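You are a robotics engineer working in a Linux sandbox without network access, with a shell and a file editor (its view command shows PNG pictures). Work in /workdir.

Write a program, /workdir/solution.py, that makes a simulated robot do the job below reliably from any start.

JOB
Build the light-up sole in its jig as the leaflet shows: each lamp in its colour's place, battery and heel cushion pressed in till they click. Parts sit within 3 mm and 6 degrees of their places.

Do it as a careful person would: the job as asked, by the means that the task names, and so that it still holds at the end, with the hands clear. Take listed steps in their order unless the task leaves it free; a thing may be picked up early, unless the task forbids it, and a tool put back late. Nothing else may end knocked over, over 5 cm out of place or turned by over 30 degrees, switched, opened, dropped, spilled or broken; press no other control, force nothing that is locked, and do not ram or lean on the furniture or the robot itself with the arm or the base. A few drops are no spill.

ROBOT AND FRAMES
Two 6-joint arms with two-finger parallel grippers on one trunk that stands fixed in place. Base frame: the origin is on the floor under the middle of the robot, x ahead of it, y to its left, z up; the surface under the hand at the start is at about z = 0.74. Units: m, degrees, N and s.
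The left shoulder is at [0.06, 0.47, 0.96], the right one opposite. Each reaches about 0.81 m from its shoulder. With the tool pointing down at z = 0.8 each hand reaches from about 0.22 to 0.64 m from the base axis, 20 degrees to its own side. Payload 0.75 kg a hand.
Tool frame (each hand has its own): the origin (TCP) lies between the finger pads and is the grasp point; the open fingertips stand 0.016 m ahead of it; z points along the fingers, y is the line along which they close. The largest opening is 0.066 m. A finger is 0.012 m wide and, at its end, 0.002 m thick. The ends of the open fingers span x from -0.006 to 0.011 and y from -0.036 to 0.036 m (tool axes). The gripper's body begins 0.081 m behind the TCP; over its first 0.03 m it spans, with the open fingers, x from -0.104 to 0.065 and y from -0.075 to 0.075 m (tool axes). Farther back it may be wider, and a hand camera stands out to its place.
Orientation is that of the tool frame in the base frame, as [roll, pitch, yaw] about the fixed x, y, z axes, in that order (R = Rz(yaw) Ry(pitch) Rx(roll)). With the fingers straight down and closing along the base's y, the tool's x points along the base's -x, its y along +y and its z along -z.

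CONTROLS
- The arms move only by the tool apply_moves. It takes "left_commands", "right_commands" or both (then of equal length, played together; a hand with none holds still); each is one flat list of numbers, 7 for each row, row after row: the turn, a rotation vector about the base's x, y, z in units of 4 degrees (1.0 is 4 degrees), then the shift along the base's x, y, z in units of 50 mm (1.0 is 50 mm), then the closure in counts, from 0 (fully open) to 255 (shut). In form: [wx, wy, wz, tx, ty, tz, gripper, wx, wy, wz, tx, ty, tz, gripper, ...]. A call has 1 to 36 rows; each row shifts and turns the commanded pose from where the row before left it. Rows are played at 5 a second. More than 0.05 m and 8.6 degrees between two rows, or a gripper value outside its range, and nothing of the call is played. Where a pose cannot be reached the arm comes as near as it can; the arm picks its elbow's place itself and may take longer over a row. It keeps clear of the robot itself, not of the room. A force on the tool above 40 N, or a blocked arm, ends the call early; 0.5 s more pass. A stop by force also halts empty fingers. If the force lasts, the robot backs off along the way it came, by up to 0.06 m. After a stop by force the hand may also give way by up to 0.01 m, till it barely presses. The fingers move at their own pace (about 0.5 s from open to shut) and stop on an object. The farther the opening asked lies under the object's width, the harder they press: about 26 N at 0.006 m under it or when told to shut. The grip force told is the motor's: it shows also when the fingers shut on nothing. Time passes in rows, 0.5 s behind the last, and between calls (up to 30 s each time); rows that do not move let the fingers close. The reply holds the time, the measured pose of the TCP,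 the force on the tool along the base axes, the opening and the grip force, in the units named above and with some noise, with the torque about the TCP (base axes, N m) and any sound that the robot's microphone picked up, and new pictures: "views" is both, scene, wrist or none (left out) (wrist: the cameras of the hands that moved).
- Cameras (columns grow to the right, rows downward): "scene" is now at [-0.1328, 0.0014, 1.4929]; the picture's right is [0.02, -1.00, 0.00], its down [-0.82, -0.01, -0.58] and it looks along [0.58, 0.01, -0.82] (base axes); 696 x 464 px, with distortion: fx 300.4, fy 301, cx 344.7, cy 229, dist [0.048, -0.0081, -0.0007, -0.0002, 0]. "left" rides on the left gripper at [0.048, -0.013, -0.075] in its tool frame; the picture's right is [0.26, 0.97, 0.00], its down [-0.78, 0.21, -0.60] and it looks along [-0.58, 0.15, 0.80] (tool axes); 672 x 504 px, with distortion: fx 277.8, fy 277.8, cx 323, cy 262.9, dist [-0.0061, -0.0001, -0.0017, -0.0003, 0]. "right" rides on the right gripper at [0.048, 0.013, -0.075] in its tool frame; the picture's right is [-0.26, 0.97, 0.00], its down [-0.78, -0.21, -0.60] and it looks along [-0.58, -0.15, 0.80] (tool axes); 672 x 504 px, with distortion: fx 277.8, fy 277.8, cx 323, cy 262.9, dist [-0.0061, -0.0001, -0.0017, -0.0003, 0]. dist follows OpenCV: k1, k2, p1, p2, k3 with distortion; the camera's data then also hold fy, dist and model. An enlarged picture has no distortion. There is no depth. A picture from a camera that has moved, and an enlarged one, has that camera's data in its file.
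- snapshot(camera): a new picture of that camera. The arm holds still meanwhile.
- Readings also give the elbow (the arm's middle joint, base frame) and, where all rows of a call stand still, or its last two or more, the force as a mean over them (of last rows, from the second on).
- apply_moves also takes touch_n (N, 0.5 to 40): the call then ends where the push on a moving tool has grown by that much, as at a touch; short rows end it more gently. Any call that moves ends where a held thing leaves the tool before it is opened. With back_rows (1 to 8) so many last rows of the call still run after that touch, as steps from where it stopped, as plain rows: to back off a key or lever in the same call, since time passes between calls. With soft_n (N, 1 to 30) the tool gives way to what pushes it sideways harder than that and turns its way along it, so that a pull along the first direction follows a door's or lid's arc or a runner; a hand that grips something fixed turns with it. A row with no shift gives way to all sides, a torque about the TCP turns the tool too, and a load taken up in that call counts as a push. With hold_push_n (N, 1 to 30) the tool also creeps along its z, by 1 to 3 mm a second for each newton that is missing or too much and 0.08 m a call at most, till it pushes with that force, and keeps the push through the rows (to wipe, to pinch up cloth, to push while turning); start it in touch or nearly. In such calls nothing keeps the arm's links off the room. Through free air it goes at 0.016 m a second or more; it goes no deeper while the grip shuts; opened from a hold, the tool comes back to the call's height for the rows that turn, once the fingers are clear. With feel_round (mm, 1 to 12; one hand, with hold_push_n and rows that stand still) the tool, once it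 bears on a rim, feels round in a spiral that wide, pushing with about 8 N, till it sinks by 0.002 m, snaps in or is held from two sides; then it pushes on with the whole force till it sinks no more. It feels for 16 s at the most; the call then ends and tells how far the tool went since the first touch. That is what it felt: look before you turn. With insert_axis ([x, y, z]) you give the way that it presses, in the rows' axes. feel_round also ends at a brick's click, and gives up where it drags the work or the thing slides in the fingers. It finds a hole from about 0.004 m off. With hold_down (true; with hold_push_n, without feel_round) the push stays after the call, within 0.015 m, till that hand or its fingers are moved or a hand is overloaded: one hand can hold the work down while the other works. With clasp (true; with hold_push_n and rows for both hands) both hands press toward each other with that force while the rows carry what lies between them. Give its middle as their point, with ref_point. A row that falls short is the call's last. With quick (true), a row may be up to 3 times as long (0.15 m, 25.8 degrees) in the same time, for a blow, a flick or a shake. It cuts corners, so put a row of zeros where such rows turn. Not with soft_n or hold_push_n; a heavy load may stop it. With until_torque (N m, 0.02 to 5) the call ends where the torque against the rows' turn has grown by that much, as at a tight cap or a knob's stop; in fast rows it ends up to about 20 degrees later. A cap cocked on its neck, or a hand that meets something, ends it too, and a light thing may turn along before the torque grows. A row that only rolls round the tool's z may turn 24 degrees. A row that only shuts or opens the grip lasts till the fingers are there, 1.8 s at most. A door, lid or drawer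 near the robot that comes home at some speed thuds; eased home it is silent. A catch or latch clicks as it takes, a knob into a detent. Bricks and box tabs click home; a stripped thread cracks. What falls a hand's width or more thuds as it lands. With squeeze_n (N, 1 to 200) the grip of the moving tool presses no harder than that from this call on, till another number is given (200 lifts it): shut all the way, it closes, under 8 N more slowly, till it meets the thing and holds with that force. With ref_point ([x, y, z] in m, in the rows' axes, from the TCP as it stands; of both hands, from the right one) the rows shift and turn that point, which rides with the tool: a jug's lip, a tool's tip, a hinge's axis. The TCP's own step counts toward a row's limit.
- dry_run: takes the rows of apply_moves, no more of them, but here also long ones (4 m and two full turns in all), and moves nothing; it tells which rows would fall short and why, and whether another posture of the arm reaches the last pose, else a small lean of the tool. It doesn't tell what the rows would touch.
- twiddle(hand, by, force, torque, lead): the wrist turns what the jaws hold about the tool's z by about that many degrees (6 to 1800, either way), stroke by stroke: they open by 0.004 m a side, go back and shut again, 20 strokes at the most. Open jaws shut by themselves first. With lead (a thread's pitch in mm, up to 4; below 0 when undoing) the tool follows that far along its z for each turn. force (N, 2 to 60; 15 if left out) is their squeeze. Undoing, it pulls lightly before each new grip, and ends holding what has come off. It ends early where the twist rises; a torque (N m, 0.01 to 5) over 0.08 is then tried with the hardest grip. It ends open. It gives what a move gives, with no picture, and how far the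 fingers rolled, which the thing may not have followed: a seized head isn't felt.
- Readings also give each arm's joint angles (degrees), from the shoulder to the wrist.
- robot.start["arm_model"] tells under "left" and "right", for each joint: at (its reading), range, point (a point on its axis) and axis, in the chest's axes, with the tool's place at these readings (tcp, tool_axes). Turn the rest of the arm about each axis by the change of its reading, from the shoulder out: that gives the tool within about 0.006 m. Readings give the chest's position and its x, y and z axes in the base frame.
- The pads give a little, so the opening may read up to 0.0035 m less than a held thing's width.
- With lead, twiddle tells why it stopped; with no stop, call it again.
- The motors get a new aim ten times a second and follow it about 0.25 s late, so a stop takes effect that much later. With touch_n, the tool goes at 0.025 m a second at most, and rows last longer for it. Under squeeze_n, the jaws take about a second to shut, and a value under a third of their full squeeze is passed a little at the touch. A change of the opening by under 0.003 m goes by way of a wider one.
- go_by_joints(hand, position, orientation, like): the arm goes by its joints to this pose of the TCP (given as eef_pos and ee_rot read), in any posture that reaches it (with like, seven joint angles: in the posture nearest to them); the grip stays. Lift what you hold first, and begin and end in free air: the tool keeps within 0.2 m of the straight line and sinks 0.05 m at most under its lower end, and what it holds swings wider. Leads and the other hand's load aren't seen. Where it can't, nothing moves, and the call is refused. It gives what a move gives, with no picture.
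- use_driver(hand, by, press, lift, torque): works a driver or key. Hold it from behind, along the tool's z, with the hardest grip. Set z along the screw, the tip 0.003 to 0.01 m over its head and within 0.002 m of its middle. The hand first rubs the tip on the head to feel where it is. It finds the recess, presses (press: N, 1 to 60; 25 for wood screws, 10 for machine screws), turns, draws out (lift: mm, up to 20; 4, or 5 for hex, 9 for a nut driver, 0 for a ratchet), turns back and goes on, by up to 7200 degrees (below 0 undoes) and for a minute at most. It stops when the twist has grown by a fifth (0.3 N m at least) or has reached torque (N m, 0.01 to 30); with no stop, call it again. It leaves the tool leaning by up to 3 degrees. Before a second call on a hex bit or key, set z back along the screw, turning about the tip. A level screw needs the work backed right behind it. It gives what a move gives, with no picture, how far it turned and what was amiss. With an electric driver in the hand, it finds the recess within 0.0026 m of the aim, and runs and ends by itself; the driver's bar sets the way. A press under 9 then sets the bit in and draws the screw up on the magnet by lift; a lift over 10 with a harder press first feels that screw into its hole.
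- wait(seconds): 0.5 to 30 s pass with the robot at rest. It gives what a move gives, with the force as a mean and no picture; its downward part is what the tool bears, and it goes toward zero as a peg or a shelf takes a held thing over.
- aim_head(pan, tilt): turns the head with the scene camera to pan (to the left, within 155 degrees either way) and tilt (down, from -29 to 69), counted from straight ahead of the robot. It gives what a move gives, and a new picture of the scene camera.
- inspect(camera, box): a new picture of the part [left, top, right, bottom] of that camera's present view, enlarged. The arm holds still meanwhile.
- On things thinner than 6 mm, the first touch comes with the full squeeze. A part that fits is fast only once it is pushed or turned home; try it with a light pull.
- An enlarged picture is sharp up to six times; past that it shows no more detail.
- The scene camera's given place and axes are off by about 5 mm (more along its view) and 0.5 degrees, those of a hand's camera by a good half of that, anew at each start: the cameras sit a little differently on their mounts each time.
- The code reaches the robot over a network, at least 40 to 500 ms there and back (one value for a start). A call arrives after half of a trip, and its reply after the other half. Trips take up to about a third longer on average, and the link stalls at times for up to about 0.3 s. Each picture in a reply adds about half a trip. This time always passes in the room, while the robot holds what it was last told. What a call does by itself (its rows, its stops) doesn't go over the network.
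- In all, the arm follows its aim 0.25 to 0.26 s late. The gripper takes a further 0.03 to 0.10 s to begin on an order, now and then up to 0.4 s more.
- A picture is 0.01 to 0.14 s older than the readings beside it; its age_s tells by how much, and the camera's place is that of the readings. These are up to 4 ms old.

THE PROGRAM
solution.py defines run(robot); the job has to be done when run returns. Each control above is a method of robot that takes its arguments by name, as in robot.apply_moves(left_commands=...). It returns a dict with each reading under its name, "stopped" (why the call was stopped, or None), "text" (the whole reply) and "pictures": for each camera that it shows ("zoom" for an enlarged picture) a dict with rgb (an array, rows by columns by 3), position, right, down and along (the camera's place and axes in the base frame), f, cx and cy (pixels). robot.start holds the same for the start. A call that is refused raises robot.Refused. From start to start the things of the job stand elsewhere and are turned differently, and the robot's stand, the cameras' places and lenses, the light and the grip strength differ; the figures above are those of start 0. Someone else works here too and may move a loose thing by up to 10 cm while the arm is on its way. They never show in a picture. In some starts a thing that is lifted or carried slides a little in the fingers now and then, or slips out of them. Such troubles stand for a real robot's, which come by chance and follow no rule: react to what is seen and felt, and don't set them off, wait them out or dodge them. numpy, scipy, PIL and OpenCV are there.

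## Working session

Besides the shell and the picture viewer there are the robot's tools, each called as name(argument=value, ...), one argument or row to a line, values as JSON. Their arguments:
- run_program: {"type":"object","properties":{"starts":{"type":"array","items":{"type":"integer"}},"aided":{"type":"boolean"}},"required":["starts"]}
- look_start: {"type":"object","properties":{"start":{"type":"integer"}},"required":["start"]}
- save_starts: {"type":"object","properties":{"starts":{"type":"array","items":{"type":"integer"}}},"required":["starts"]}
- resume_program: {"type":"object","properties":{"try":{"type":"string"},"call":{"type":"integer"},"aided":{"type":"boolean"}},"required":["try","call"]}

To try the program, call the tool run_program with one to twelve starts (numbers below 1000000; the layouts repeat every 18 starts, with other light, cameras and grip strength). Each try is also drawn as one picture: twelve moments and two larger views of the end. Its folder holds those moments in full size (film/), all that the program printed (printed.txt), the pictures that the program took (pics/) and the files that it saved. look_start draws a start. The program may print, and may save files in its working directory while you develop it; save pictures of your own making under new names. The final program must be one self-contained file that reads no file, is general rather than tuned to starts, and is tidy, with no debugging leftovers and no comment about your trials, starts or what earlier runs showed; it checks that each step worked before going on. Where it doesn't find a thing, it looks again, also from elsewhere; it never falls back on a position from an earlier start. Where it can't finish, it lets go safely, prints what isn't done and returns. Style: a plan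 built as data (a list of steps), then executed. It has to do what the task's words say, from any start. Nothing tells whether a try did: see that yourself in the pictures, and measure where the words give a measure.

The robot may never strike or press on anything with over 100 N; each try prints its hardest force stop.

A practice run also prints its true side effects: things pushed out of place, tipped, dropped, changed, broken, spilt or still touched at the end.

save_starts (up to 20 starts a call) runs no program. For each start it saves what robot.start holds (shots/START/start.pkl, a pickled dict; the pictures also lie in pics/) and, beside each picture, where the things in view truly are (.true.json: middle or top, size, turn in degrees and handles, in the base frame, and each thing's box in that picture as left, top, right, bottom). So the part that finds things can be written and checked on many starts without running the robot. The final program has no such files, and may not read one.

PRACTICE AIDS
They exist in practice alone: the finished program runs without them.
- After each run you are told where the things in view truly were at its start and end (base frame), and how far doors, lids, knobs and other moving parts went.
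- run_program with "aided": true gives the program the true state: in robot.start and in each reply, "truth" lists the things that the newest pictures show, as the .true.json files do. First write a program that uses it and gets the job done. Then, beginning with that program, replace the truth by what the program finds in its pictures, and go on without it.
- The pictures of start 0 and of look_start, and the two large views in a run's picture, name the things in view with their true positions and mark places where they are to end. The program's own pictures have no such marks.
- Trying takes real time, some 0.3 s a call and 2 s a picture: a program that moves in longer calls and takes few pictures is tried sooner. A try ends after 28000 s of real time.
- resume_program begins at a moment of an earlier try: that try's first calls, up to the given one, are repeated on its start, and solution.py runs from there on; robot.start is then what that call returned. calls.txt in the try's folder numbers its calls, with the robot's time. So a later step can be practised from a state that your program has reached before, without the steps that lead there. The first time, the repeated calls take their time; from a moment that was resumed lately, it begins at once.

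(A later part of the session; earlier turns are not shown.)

View /tmp/a.png

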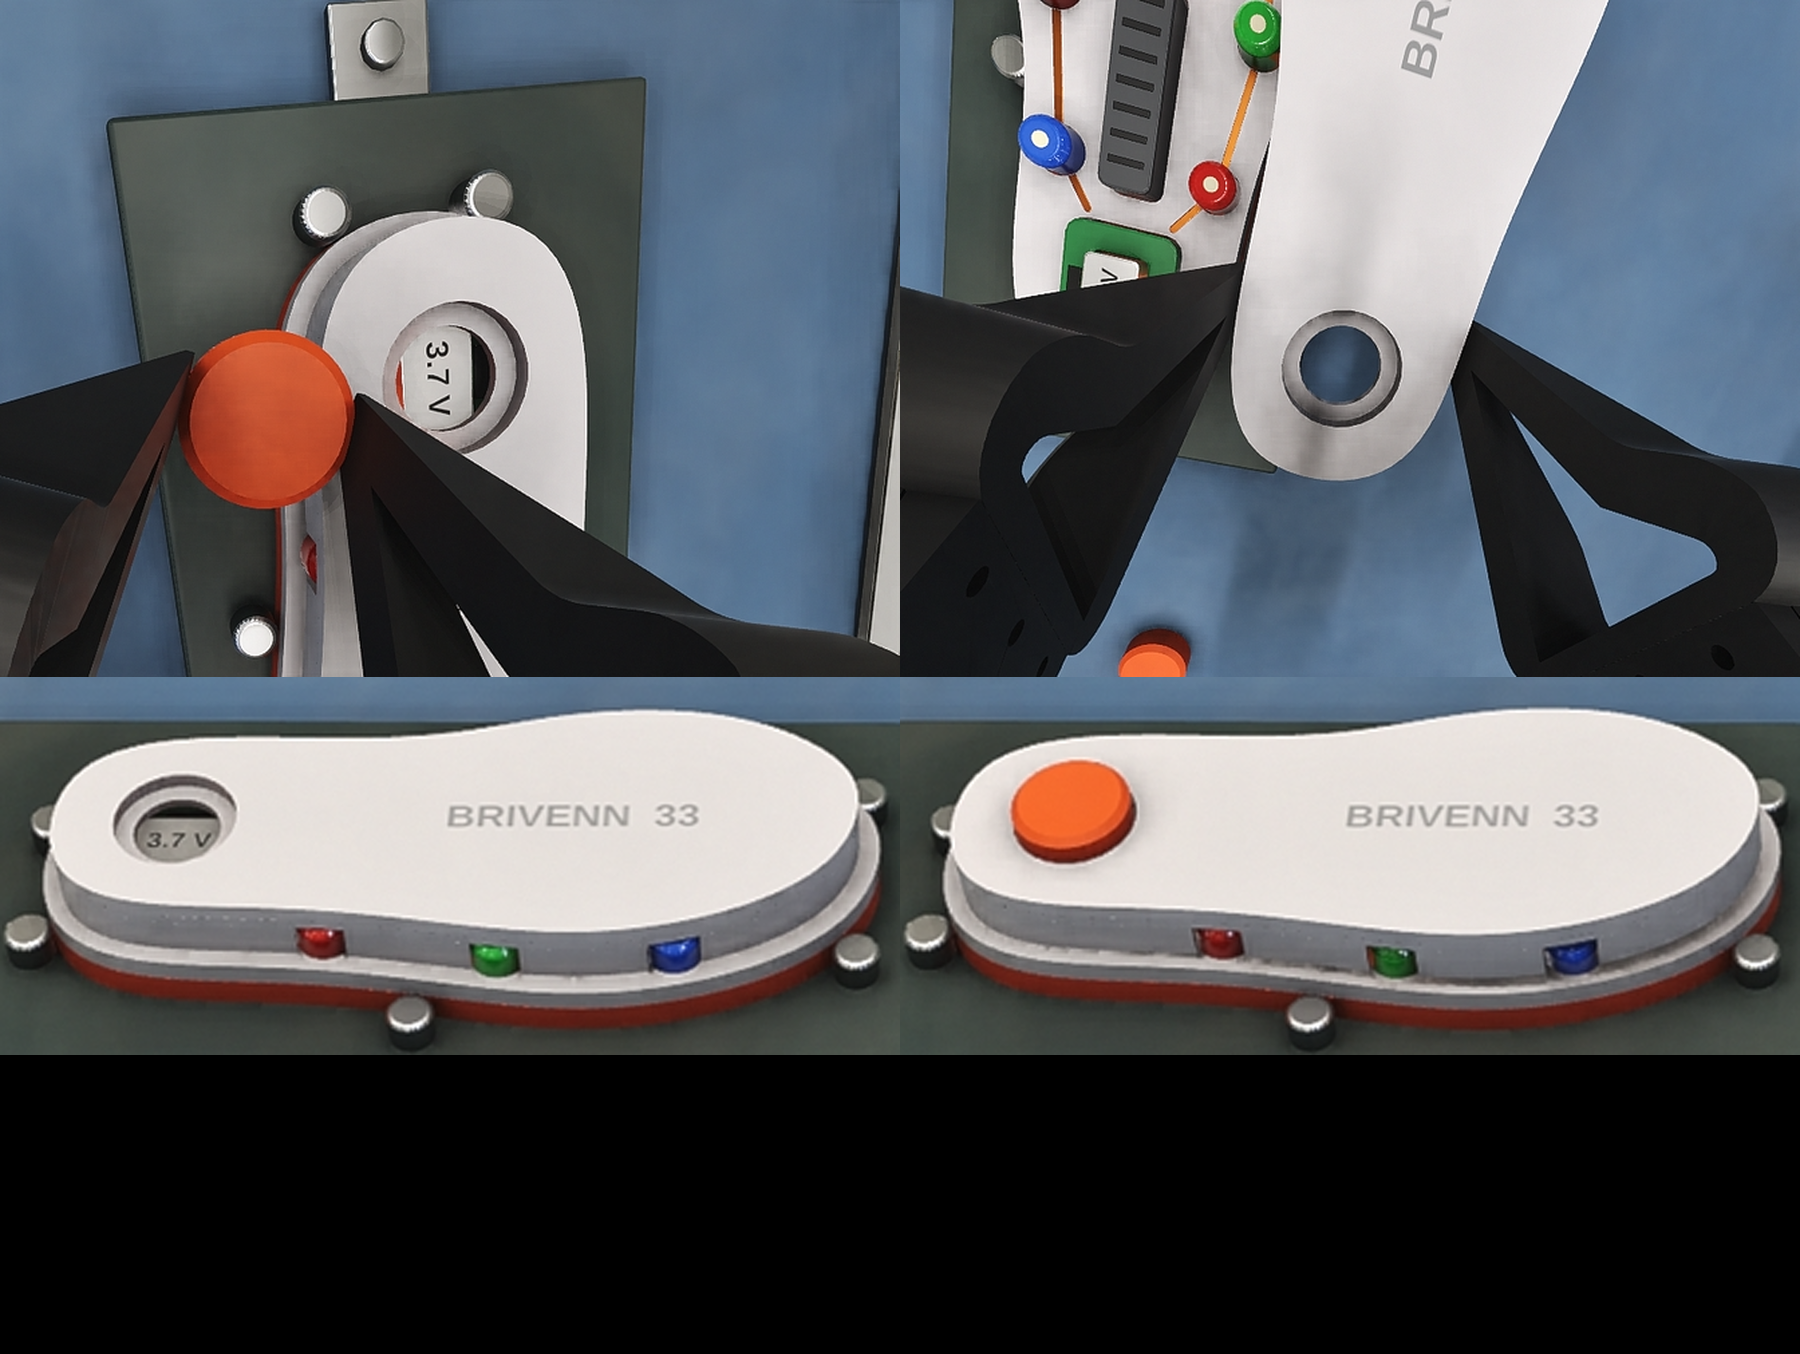

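```bash
cd /workdir; ls; ls src dev; wc -l src/*; cat src/70_job.py
```

```text
dev
pics
runs
shots
solution.py
src
start0
dev:
ba_sole.py
build.py
cal.pkl
cal_pnp.py
e1.py
e2.py
e3.py
e4.py
e5.py
e6.py
ed.py
explib.py
hook.py
lib.py
mont.py
sole_m.npy
summ.py
t1.py
t10.py
t11.py
t12.py
t13.py
t14.py
t15.py
t16.py
t17.py
t18.py
t19.py
t2.py
t20.py
t21.py
t22.py
t23.py
t24.py
t25.py
t26.py
t27.py
t28.py
t29.py
t3.py
t30.py
t31.py
t32.py
t33.py
t34.py
t35.py
t36.py
t37.py
t38.py
t39.py
t4.py
t40.py
t41.py
t42.py
t43.py
t44.py
t45.py
t46.py
t47.py
t5.py
t6.py
t7.py
t8.py
t9.py
v.py
vis0.py
x1.py
x2.py
x3.py
x4.py
x5.py
x6.py
x7.py

src:
10_geometry.py
20_things.py
30_arm.py
40_vision.py
50_bench.py
60_planner.py
70_job.py
  128 src/10_geometry.py
  113 src/20_things.py
  342 src/30_arm.py
  345 src/40_vision.py
  164 src/50_bench.py
  181 src/60_planner.py
  365 src/70_job.py
 1638 total


# ----------------------------------------------------------------------------------------- the job

ATTEMPTS = 8  # for each step
TROUBLES = Setback, ArithmeticError, ValueError, cv2.error  # the last three: from a picture that defeats a fit
SEATED = 1.8, 2.6  # how far above its seat a part may seem to be, before and after it is pressed


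class Job:
    def __init__(self, robot):
        self.link = Link(robot)
        self.arms = [Arm(self.link, side) for side in ('left', 'right')]
        self.grasps = {kind: grasps_of(kind, kind.grips, self.arms) for kind in KINDS}
        self.bench = None
        self.attempts, self.presses = Counter(), Counter()

    def prepare(self):
        """Clears the view, finds the things, calibrates the arms and brings awkward parts nearer."""
        self.withdraw()
        self.bench = Bench(self.link)
        self.bench.survey()
        for arm in self.arms * 3:
            if len(arm.sightings) < SIGHTINGS - 1:
                self.attempt(self.calibrate, arm)
        if min(len(arm.sightings) for arm in self.arms) < SIGHTINGS - 2:
            raise Setback('the hands do not see the outsole well enough')
        for _ in range(4):
            self.bench.survey()
            if not self.attempt(self.gather):
                break

    def calibrate(self, arm):
        """Lets an arm learn its errors by looking at the outsole from several sides."""
        sole = self.bench.sole
        for joints in plan_sightings(arm, self.bench):
            arm.travel(joints, self.bench.terrain())
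            doubt = 60 if len(arm.sightings) < 2 else 30
            view = arm.look(put(sole, at_height(inset(OUTSOLE, -0.6 * doubt), 0)))
            guess = match_sole(view, sole, np.array([doubt, doubt]), range(-9, 10, 3), (0.88, 0.94, 1, 1.06, 1.12))
            fit = fit_sole(view, guess, (15, 15, 15, 6, 6, 6), 7)
            fit = fit_sole(view, fit.pose, (15, 15, 15, 6, 6, 6), 2)
            note('sighting', arm.side, arm.joints, fit.share, fit.count, gap(sole, fit.pose))
            if fit.share > 0.7 and fit.count > 300:
                arm.sightings.append((arm.joints, sole @ inv(fit.pose) @ view.pose))
                arm.calibrate()

    # ---- taking and putting down

    def measure_loose(self, arm, kind, pose):
        """The pose of a loose part that is thought to lie here, from the hand's camera."""
        room = kind.radius + 28
        view = arm.look(put(pose, at_height(circle(2 * room, 8), 8)))
        flat = pose[2, 3] == TABLE_Z
        if kind is MIDSOLE:
            fit = fit_part(view, kind, pose, (8, 8, 1, 0.3, 0.3, 8) if flat else (10, 10, 10, 5, 5, 8), 6)
            fit = fit_part(view, kind, fit.pose, (3, 3, 1, 1, 1, 3), 3)
            note('loose', kind.name, fit.share, fit.count, gap(pose, fit.pose))
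            if fit.share < 0.6:
                raise Setback('the midsole is no longer where it was')
            return level(fit.pose, TABLE_Z) if flat and lean_of(fit.pose) < 1.2 else fit.pose
        if not flat:
            fit = fit_part(view, kind, pose, (6, 6, 1, 1, 1, 10), 6)
            centres = [put(seen, (0, 0, kind.height / 2)) for seen in (pose, fit.pose)]
            centre = crossing((self.bench.eye[:3, 3], centres[0]), (view.pose[:3, 3], centres[1]))
            note('stray', kind.name, fit.share, fit.count, gap(pose, fit.pose), centre - centres[0])
            return shift(*centre - centres[1]) @ fit.pose if fit.share > 0.25 else pose
        chart = Chart(pose[:2, 3] - room - 15, pose[:2, 3] + room + 15, TABLE_Z + 8, step=0.5)
        near = [part.pose for _, part in find_parts(view, chart, self.bench.jig, [self.bench.outsole])
                if part.kind is kind]
        if not near:
            raise Setback(f'the {kind.name} is no longer where it was')
        found = min(near, key=lambda other: norm(other[:2, 3] - pose[:2, 3]))
        twist = 0 if kind.repeat == ROUND else wrap(yaw_of(found) - yaw_of(pose), kind.repeat)
        guess = shift(*found[:3, 3]) @ turn('z', yaw_of(pose) + twist)
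        fit = fit_part(view, kind, guess, (8, 8, 1, 0.3, 0.3, 8), 3)
        note('loose', kind.name, fit.share, fit.count, gap(guess, fit.pose), gap(pose, fit.pose)[[0, 1, 5]])
        if fit.share < 0.4:
            raise Setback(f'the {kind.name} does not look as it should')
        camera_under = arm.tool()[2, 0] < -0.2  # it then sees too flat to better the scene camera
        return pose if camera_under and norm(gap(pose, fit.pose)[[0, 1, 5]]) < 12 else level(fit.pose, TABLE_Z)

    def measure_held(self, grasp, kind, held, view):
        """The pose of the held part in the tool's axes, or None if it is not about where it was."""
        grip, tool = grasp.grip, grasp.arm.tool()
        pivot = shift(grip.x, grip.y, kind.height - grip.depth + 3) @ turn('z', grip.heading)
        spread = (2.5, 0.5 if kind is MIDSOLE else 0.15, 0.2, 0.3, 0.4, 3)
        fit = fit_part(view, kind, tool @ held, spread, 3 if kind is MIDSOLE else 2.2, pivot=pivot)
        note('held', fit.share, fit.count, gap(np.eye(4), inv(tool @ held @ pivot) @ fit.pose @ pivot))
        return inv(tool) @ fit.pose if fit.share > (0.75 if kind is MIDSOLE else 0.3) else None

    def pick(self, part, carry):
        """Takes a part up. Returns its pose in the tool's axes."""
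        kind, (_, _, arm, hold, grip, opening) = part.kind, carry.grasp
        arm.closure = 255 * (1 - opening / FULL_OPENING)
        terrain = self.bench.terrain(without=part)
        between_fingers = shift(y=arm.mount[1, 3] / 2)  # the camera looks from one side
        arm.travel(arm.above(carry.start @ hold @ between_fingers, HOVER), terrain)
        pose = self.measure_loose(arm, kind, carry.start)
        if norm(gap(carry.start, pose)[[0, 1, 5]]) > 10 and not stances(arm, hold, [pose], terrain, opening):
            raise Setback(f'the {kind.name} has been moved')
        descent, play = Descent(arm, inv(hold), pose), (opening - grip.width) / 2
        for _ in range(5):
            descent.rise(grip.depth + 9)
            if not any(norm(descent.sink(grip.depth + over)[:2]) < max(play / 3, 1.5) for over in (5, 4, 3.5, 3)):
                continue
            for height in (3, 1, 0, -0.5, -1):
                miss = descent.sink(height)
                if miss[2] < 0.9:
                    break
            if -1.6 < miss[2] < 0.9 and norm(miss[:2]) < 2.2:
                break
        else:
            raise Setback(f'the fingers do not get round the {kind.name}')
        arm.set_jaws(0)
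        note('grip', kind.name, grip.width, arm.opening, arm.reading('grasp_force'))
        if not -6 < arm.opening - grip.width < 4:
            arm.set_jaws(opening)
            raise Setback(f'the jaws missed the {kind.name}')
        held = inv(arm.tool()) @ pose
        held[1, 3] = inv(hold)[1, 3]
        view = arm.look(put(pose, at_height(circle(2 * kind.radius + 50, 8), 8)))
        seen = self.measure_held(carry.grasp, kind, held, view)
        return held if seen is None else seen

    def bring(self, grasp, kind, held, pose, terrain):
        """Lifts the held part and takes it to a place above this pose."""
        arm = grasp.arm
        load = put(held, kind.corners)
        arm.glide(shift(z=max(CARRY_Z + 2 - put(arm.tool(), load)[:, 2].min(), 12)) @ arm.tool())
        arm.travel(arm.above(pose @ grasp.hold, max(CARRY_Z + 1 - pose[2, 3], 14)), terrain, load)
        if arm.opening < grasp.grip.width - 6:
            raise Setback(f'the {kind.name} has slipped out of the fingers')

    def lay_down(self, grasp, kind, held, pose, terrain):
        arm = grasp.arm
        self.bring(grasp, kind, held, pose, terrain)
        descent = Descent(arm, held, pose)
        descent.rise(12)
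        descent.sink(4)
        descent.bear([(0, 0, z) for z in (2, 0, -1, -1)], (0, 0, 0.5, 1.5))
        arm.set_jaws(grasp.opening)

    # ---- setting in

    def sight(self, grasp, step, held):
        """Measures the held part and, in the same picture, what it is to go into.

        Returns the part's pose in the tool's axes, and the pose of the sole.
        """
        bench, arm, kind = self.bench, grasp.arm, step.kind
        view = arm.look(put(bench.seat(step), at_height(circle(max(130, 2.4 * kind.radius), 8), 8)))
        _keep(view, 'hover', held=held, tool=arm.tool(), kind=kind.name, sole=bench.sole, done=len(bench.done), grip=tuple(grasp.grip))
        seen = self.measure_held(grasp, kind, held, view)
        if seen is None or norm(put(seen, kind.top) - put(held, kind.top), axis=1).max() > 2 + kind.radius / 70:
            raise Setback(f'the {kind.name} has slid in the fingers')
        view = view.without([put(arm.tool() @ seen, kind.corners)])
        if step.base:
            base = next(other for other in PLAN if other.kind is step.base)
            fit = fit_part(view, base.kind, bench.seat(base), (3, 3, 0.7, 0.3, 0.3, 2), 2.5, base.depth)
            sole = fit.pose @ inv(shift(*base.seat))
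        else:
            fit = fit_sole(view, bench.sole, (3, 3, 1, 0.4, 0.4, 1), 3, bench.done)
            sole = fit.pose
        note('base', fit.share, fit.count, gap(bench.seat(step), sole @ shift(*step.seat)))
        return seen, sole if fit.share > 0.6 else bench.sole

    def has_clicked(self, step):
        return step.base is not None and self.link.catches >= step.catches

    def set_in(self, step, carry, held):
        """Finds the opening with the held part, and lets go of it there."""
        arm, kind = carry.grasp.arm, step.kind
        mouth = level(inv(self.bench.sole) @ carry.end, step.rim)
        planned = step.rim - (carry.end[2, 3] - SOLE_Z)
        depth = min(planned + 1, set_depth(step, put(inv(held), TIP - (TIP_HALF, 0, 0))[2]))
        entered = min(0.55 * depth, 3)
        aside = shift(x={MIDSOLE: -75, CUSHION: -42}.get(kind, 0))
        for _ in range(2):
            arm.glide(shift(z=11) @ aside @ self.bench.sole @ mouth @ inv(held))
            held, sole = self.sight(carry.grasp, step, held)
            descent = Descent(arm, held, sole @ mouth)
            if aside[0, 3]:
                descent.rise(10)
            for height in (6, 4, 3):
                descent.sink(height)
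            for _ in range(5):
                miss = descent.sink(2.5)
                if norm(miss[:2]) < 1.2 or miss[2] < 0.5:
                    break
            miss = descent.bear([(0, 0, z) for z in (1.5, 0.5, -0.5, -1, -1, -1)], (0, 0, 0, 0.5, 1, 1.5))
            for radius in (0.8, 1, 1.2, 1.5, 1.8, 2.2):
                before = miss[2]
                if before < 0.7 - depth or self.has_clicked(step):
                    break
                descent.trim[[0, 1, 5]] -= 0.5 * miss[[0, 1, 5]]
                miss = descent.bear(list(at_height(circle(2 * radius, 6), -1)) + [(0, 0, -1)], 1.5)
                if before - 0.3 < miss[2] < (2 - depth if radius < 1.5 else -entered):
                    break
            note('SET', kind.name, depth, miss)
            if miss[2] < -entered or self.has_clicked(step):
                if kind is MIDSOLE:  # it has play on the lamps, and the outsole in the jig
                    descent.centre(sole @ inv(self.bench.sole) @ self.bench.home @ mouth)
                arm.set_jaws(carry.grasp.grip.width + 5)
                return
            descent.rise(11, pace=5)
        raise Setback(f'the {kind.name} does not go in')

    def fetch(self, step):
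        """Takes a part of the step's kind to its seat, or to a place from which that can be done."""
        bench, kind = self.bench, step.kind
        bench.add_stray(step)
        if not any(part.kind is kind for part in bench.loose):
            self.search(kind)
        plans = []
        for part in (part for part in bench.loose if part.kind is kind):
            carry = plan_carry(bench, self.grasps[kind], step, part, direct=part.pose[2, 3] == TABLE_Z)
            if not carry and kind is MIDSOLE:
                carry = plan_slide(bench, self.arms, self.grasps[kind], part)
            if carry:
                plans.append((carry, part))
        if not plans:
            raise Setback(f'no {kind.name} is to be seen within reach')
        self.move(step, *min(plans, key=lambda plan: (plan[1].pose[2, 3] == TABLE_Z, plan[0].cost)))

    def gather(self):
        """Brings a part nearer that the built sole would shut in. Returns whether there was one."""
        bench = self.bench
        for part in bench.loose:
            last = max(index for index, step in enumerate(PLAN) if step.kind is part.kind)
            if last and not can_take(self.grasps[part.kind], part, bench.terrain(without=part, after=PLAN[:last])):
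                carry = plan_carry(bench, self.grasps[part.kind], PLAN[last], part, direct=False)
                note('gather', part.kind.name, part.pose[:3, 3], carry and carry.cost)
                if carry:
                    self.move(PLAN[last], carry, part)
                    return True
        return False

    def move(self, step, carry, part):
        bench, kind = self.bench, step.kind
        grasp, terrain = carry.grasp, bench.terrain(without=part)
        note('PLAN', kind.name, grasp.arm.side, carry.to_seat, carry.cost, grasp.grip.width, 'tilt', 180 - lean_of(grasp.hold), grasp.grip.depth, grasp.opening, part.pose[:3, 3], grasp.arm.solve(carry.start @ grasp.hold), grasp.arm.solve(carry.end @ grasp.hold))
        held = None
        try:
            held = self.pick(part, carry)
            if carry.to_seat:
                self.bring(grasp, kind, held, carry.end, terrain)
                self.set_in(step, carry, held)
            elif grasp.grip in RING_GRIPS:
                grasp.arm.glide(shift(*(carry.end - carry.start)[:2, 3], 2) @ grasp.arm.tool(), pace=8)
                grasp.arm.set_jaws(grasp.opening)
            else:
                self.lay_down(grasp, kind, held, carry.end, terrain)
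        except Setback as setback:
            self.distrust(kind, grasp)
            if held is None or grasp.arm.opening < grasp.grip.width - 6 or 'left the tool' in str(setback):
                raise
            print(f'Putting the {kind.name} back: {setback}.')
            self.lay_down(grasp, kind, held, carry.start, terrain)

    def distrust(self, kind, failed):
        """Makes a grasp that has failed, and those like it, less likely to be chosen again."""
        def doubt(grasp):
            return (grasp.arm is failed.arm) * (0.5 * (grasp.grip == failed.grip) + np.allclose(grasp.hold, failed.hold))

        grasps = [grasp._replace(cost=grasp.cost + doubt(grasp)) for grasp in self.grasps[kind]]
        self.grasps[kind] = sorted(grasps, key=lambda grasp: grasp.cost)

    def press(self, step, rise):
        """Presses a part that is in its opening home with the shut fingertips, harder and harder."""
        kind = step.kind
        towards_high_side = 0.4 * rise.where if kind.radius > 25 and rise.high - rise.low > 1.5 else (0, 0)
        point = put(self.bench.seat(step), (*towards_high_side, kind.height))
        arm, tool = plan_press(self.bench, self.arms, point)
        note('PRESS', kind.name, arm.side, rise, 180 - lean_of(tool))
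        arm.closure = 255
        arm.travel(arm.above(tool, 32), self.bench.terrain())
        descent = Descent(arm, inv(tool) @ shift(*point), shift(*point))
        descent.rise(16)
        for height in (11, 9, 7):
            descent.sink(height)
        descent.bear([(0, 0, z) for z in (5, 3.5, 2, 1, 0)], 0)
        for push in (1, 2.5, 4, 6, 8, 10) if step.base else (1, 2, 3):
            if self.has_clicked(step):
                break
            descent.bear([(0, 0, 0)] * 2 if step.base else at_height(circle(3, 6), 0), push)
        descent.rise(32)

    def search(self, kind):
        """Looks for a part with the hands' cameras, from high over the table."""
        for arm in self.arms:
            for waist in (60, 35, 10):
                arm.travel(np.array([waist, 10, 85, 0, 65, 0]), self.bench.terrain())
                self.bench.take_note(entry for entry in self.bench.parts_in(arm.look()) if entry[1].kind is kind)
            arm.park(self.bench.terrain())
            if any(part.kind is kind for part in self.bench.loose):
                return

    def withdraw(self):
        """Lets go, and takes both hands out of the way."""
        for arm in self.arms * 3:
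            if not arm.parked:
                with contextlib.suppress(Setback):
                    if arm.closure == 255 and arm.opening > 3:
                        arm.set_jaws(arm.opening + 8)
                    if arm.tool()[2, 3] < 900:
                        arm.glide(shift(z=max(15, 815 - arm.tool()[2, 3])) @ arm.tool())
                    arm.park(self.bench.terrain() if self.bench else Terrain([]))

    # ---- the plan

    def complete(self, step):
        """Works until the camera shows this step, and all before it, as done."""
        while step not in self.bench.done:
            self.advance()

    def advance(self):
        """Checks the first open step, and does the next thing that it needs."""
        bench = self.bench
        bench.survey()
        if any(part.kind is MIDSOLE for part in bench.loose):
            bench.done = [step for step in bench.done
                          if bench.rise_of(step, sure=0.25).high < 3 and (not step.base or self.has_clicked(step))]
        step = bench.to_do()[0]
        rise = bench.rise_of(step)
        _keep(bench.close_up, 'check', sole=bench.sole, done=len(bench.done))
        presses = self.presses[step]
        if rise.high < SEATED[presses > 0] and (not step.base or self.has_clicked(step) or presses >= 2):
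            bench.accept(step)
            self.link.catches = step.catches if step.base else min(self.link.catches, step.catches)
            note('DONE', step.kind.name)
            return
        self.attempts[step] += 1
        if self.attempts[step] > ATTEMPTS:
            raise Setback(f'the {step.kind.name} is not in its place after {ATTEMPTS} attempts')
        if rise.low < step.depth - 0.8 and presses < 2:
            self.presses[step] += 1
            self.attempt(self.press, step, rise)
        else:
            self.presses[step] = 0
            self.attempt(self.fetch, step)

    def attempt(self, action, *arguments):
        """Does an action and then withdraws the hands. Returns its result, or True after a setback."""
        try:
            return action(*arguments)
        except TROUBLES as trouble:
            note('SETBACK', trouble)
            print(f'Looking again: {trouble}.')
            return True
        finally:
            self.withdraw()


def run(robot):
    job = Job(robot)
    try:
        job.prepare()
        for step in PLAN:
            job.complete(step)
        print('The sole is built.')
    except TROUBLES as trouble:
        job.withdraw()
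        left = job.bench.to_do() if job.bench else PLAN
        print(f'Giving up: {trouble}. Not done: {", ".join(step.kind.name for step in left)}.')
```

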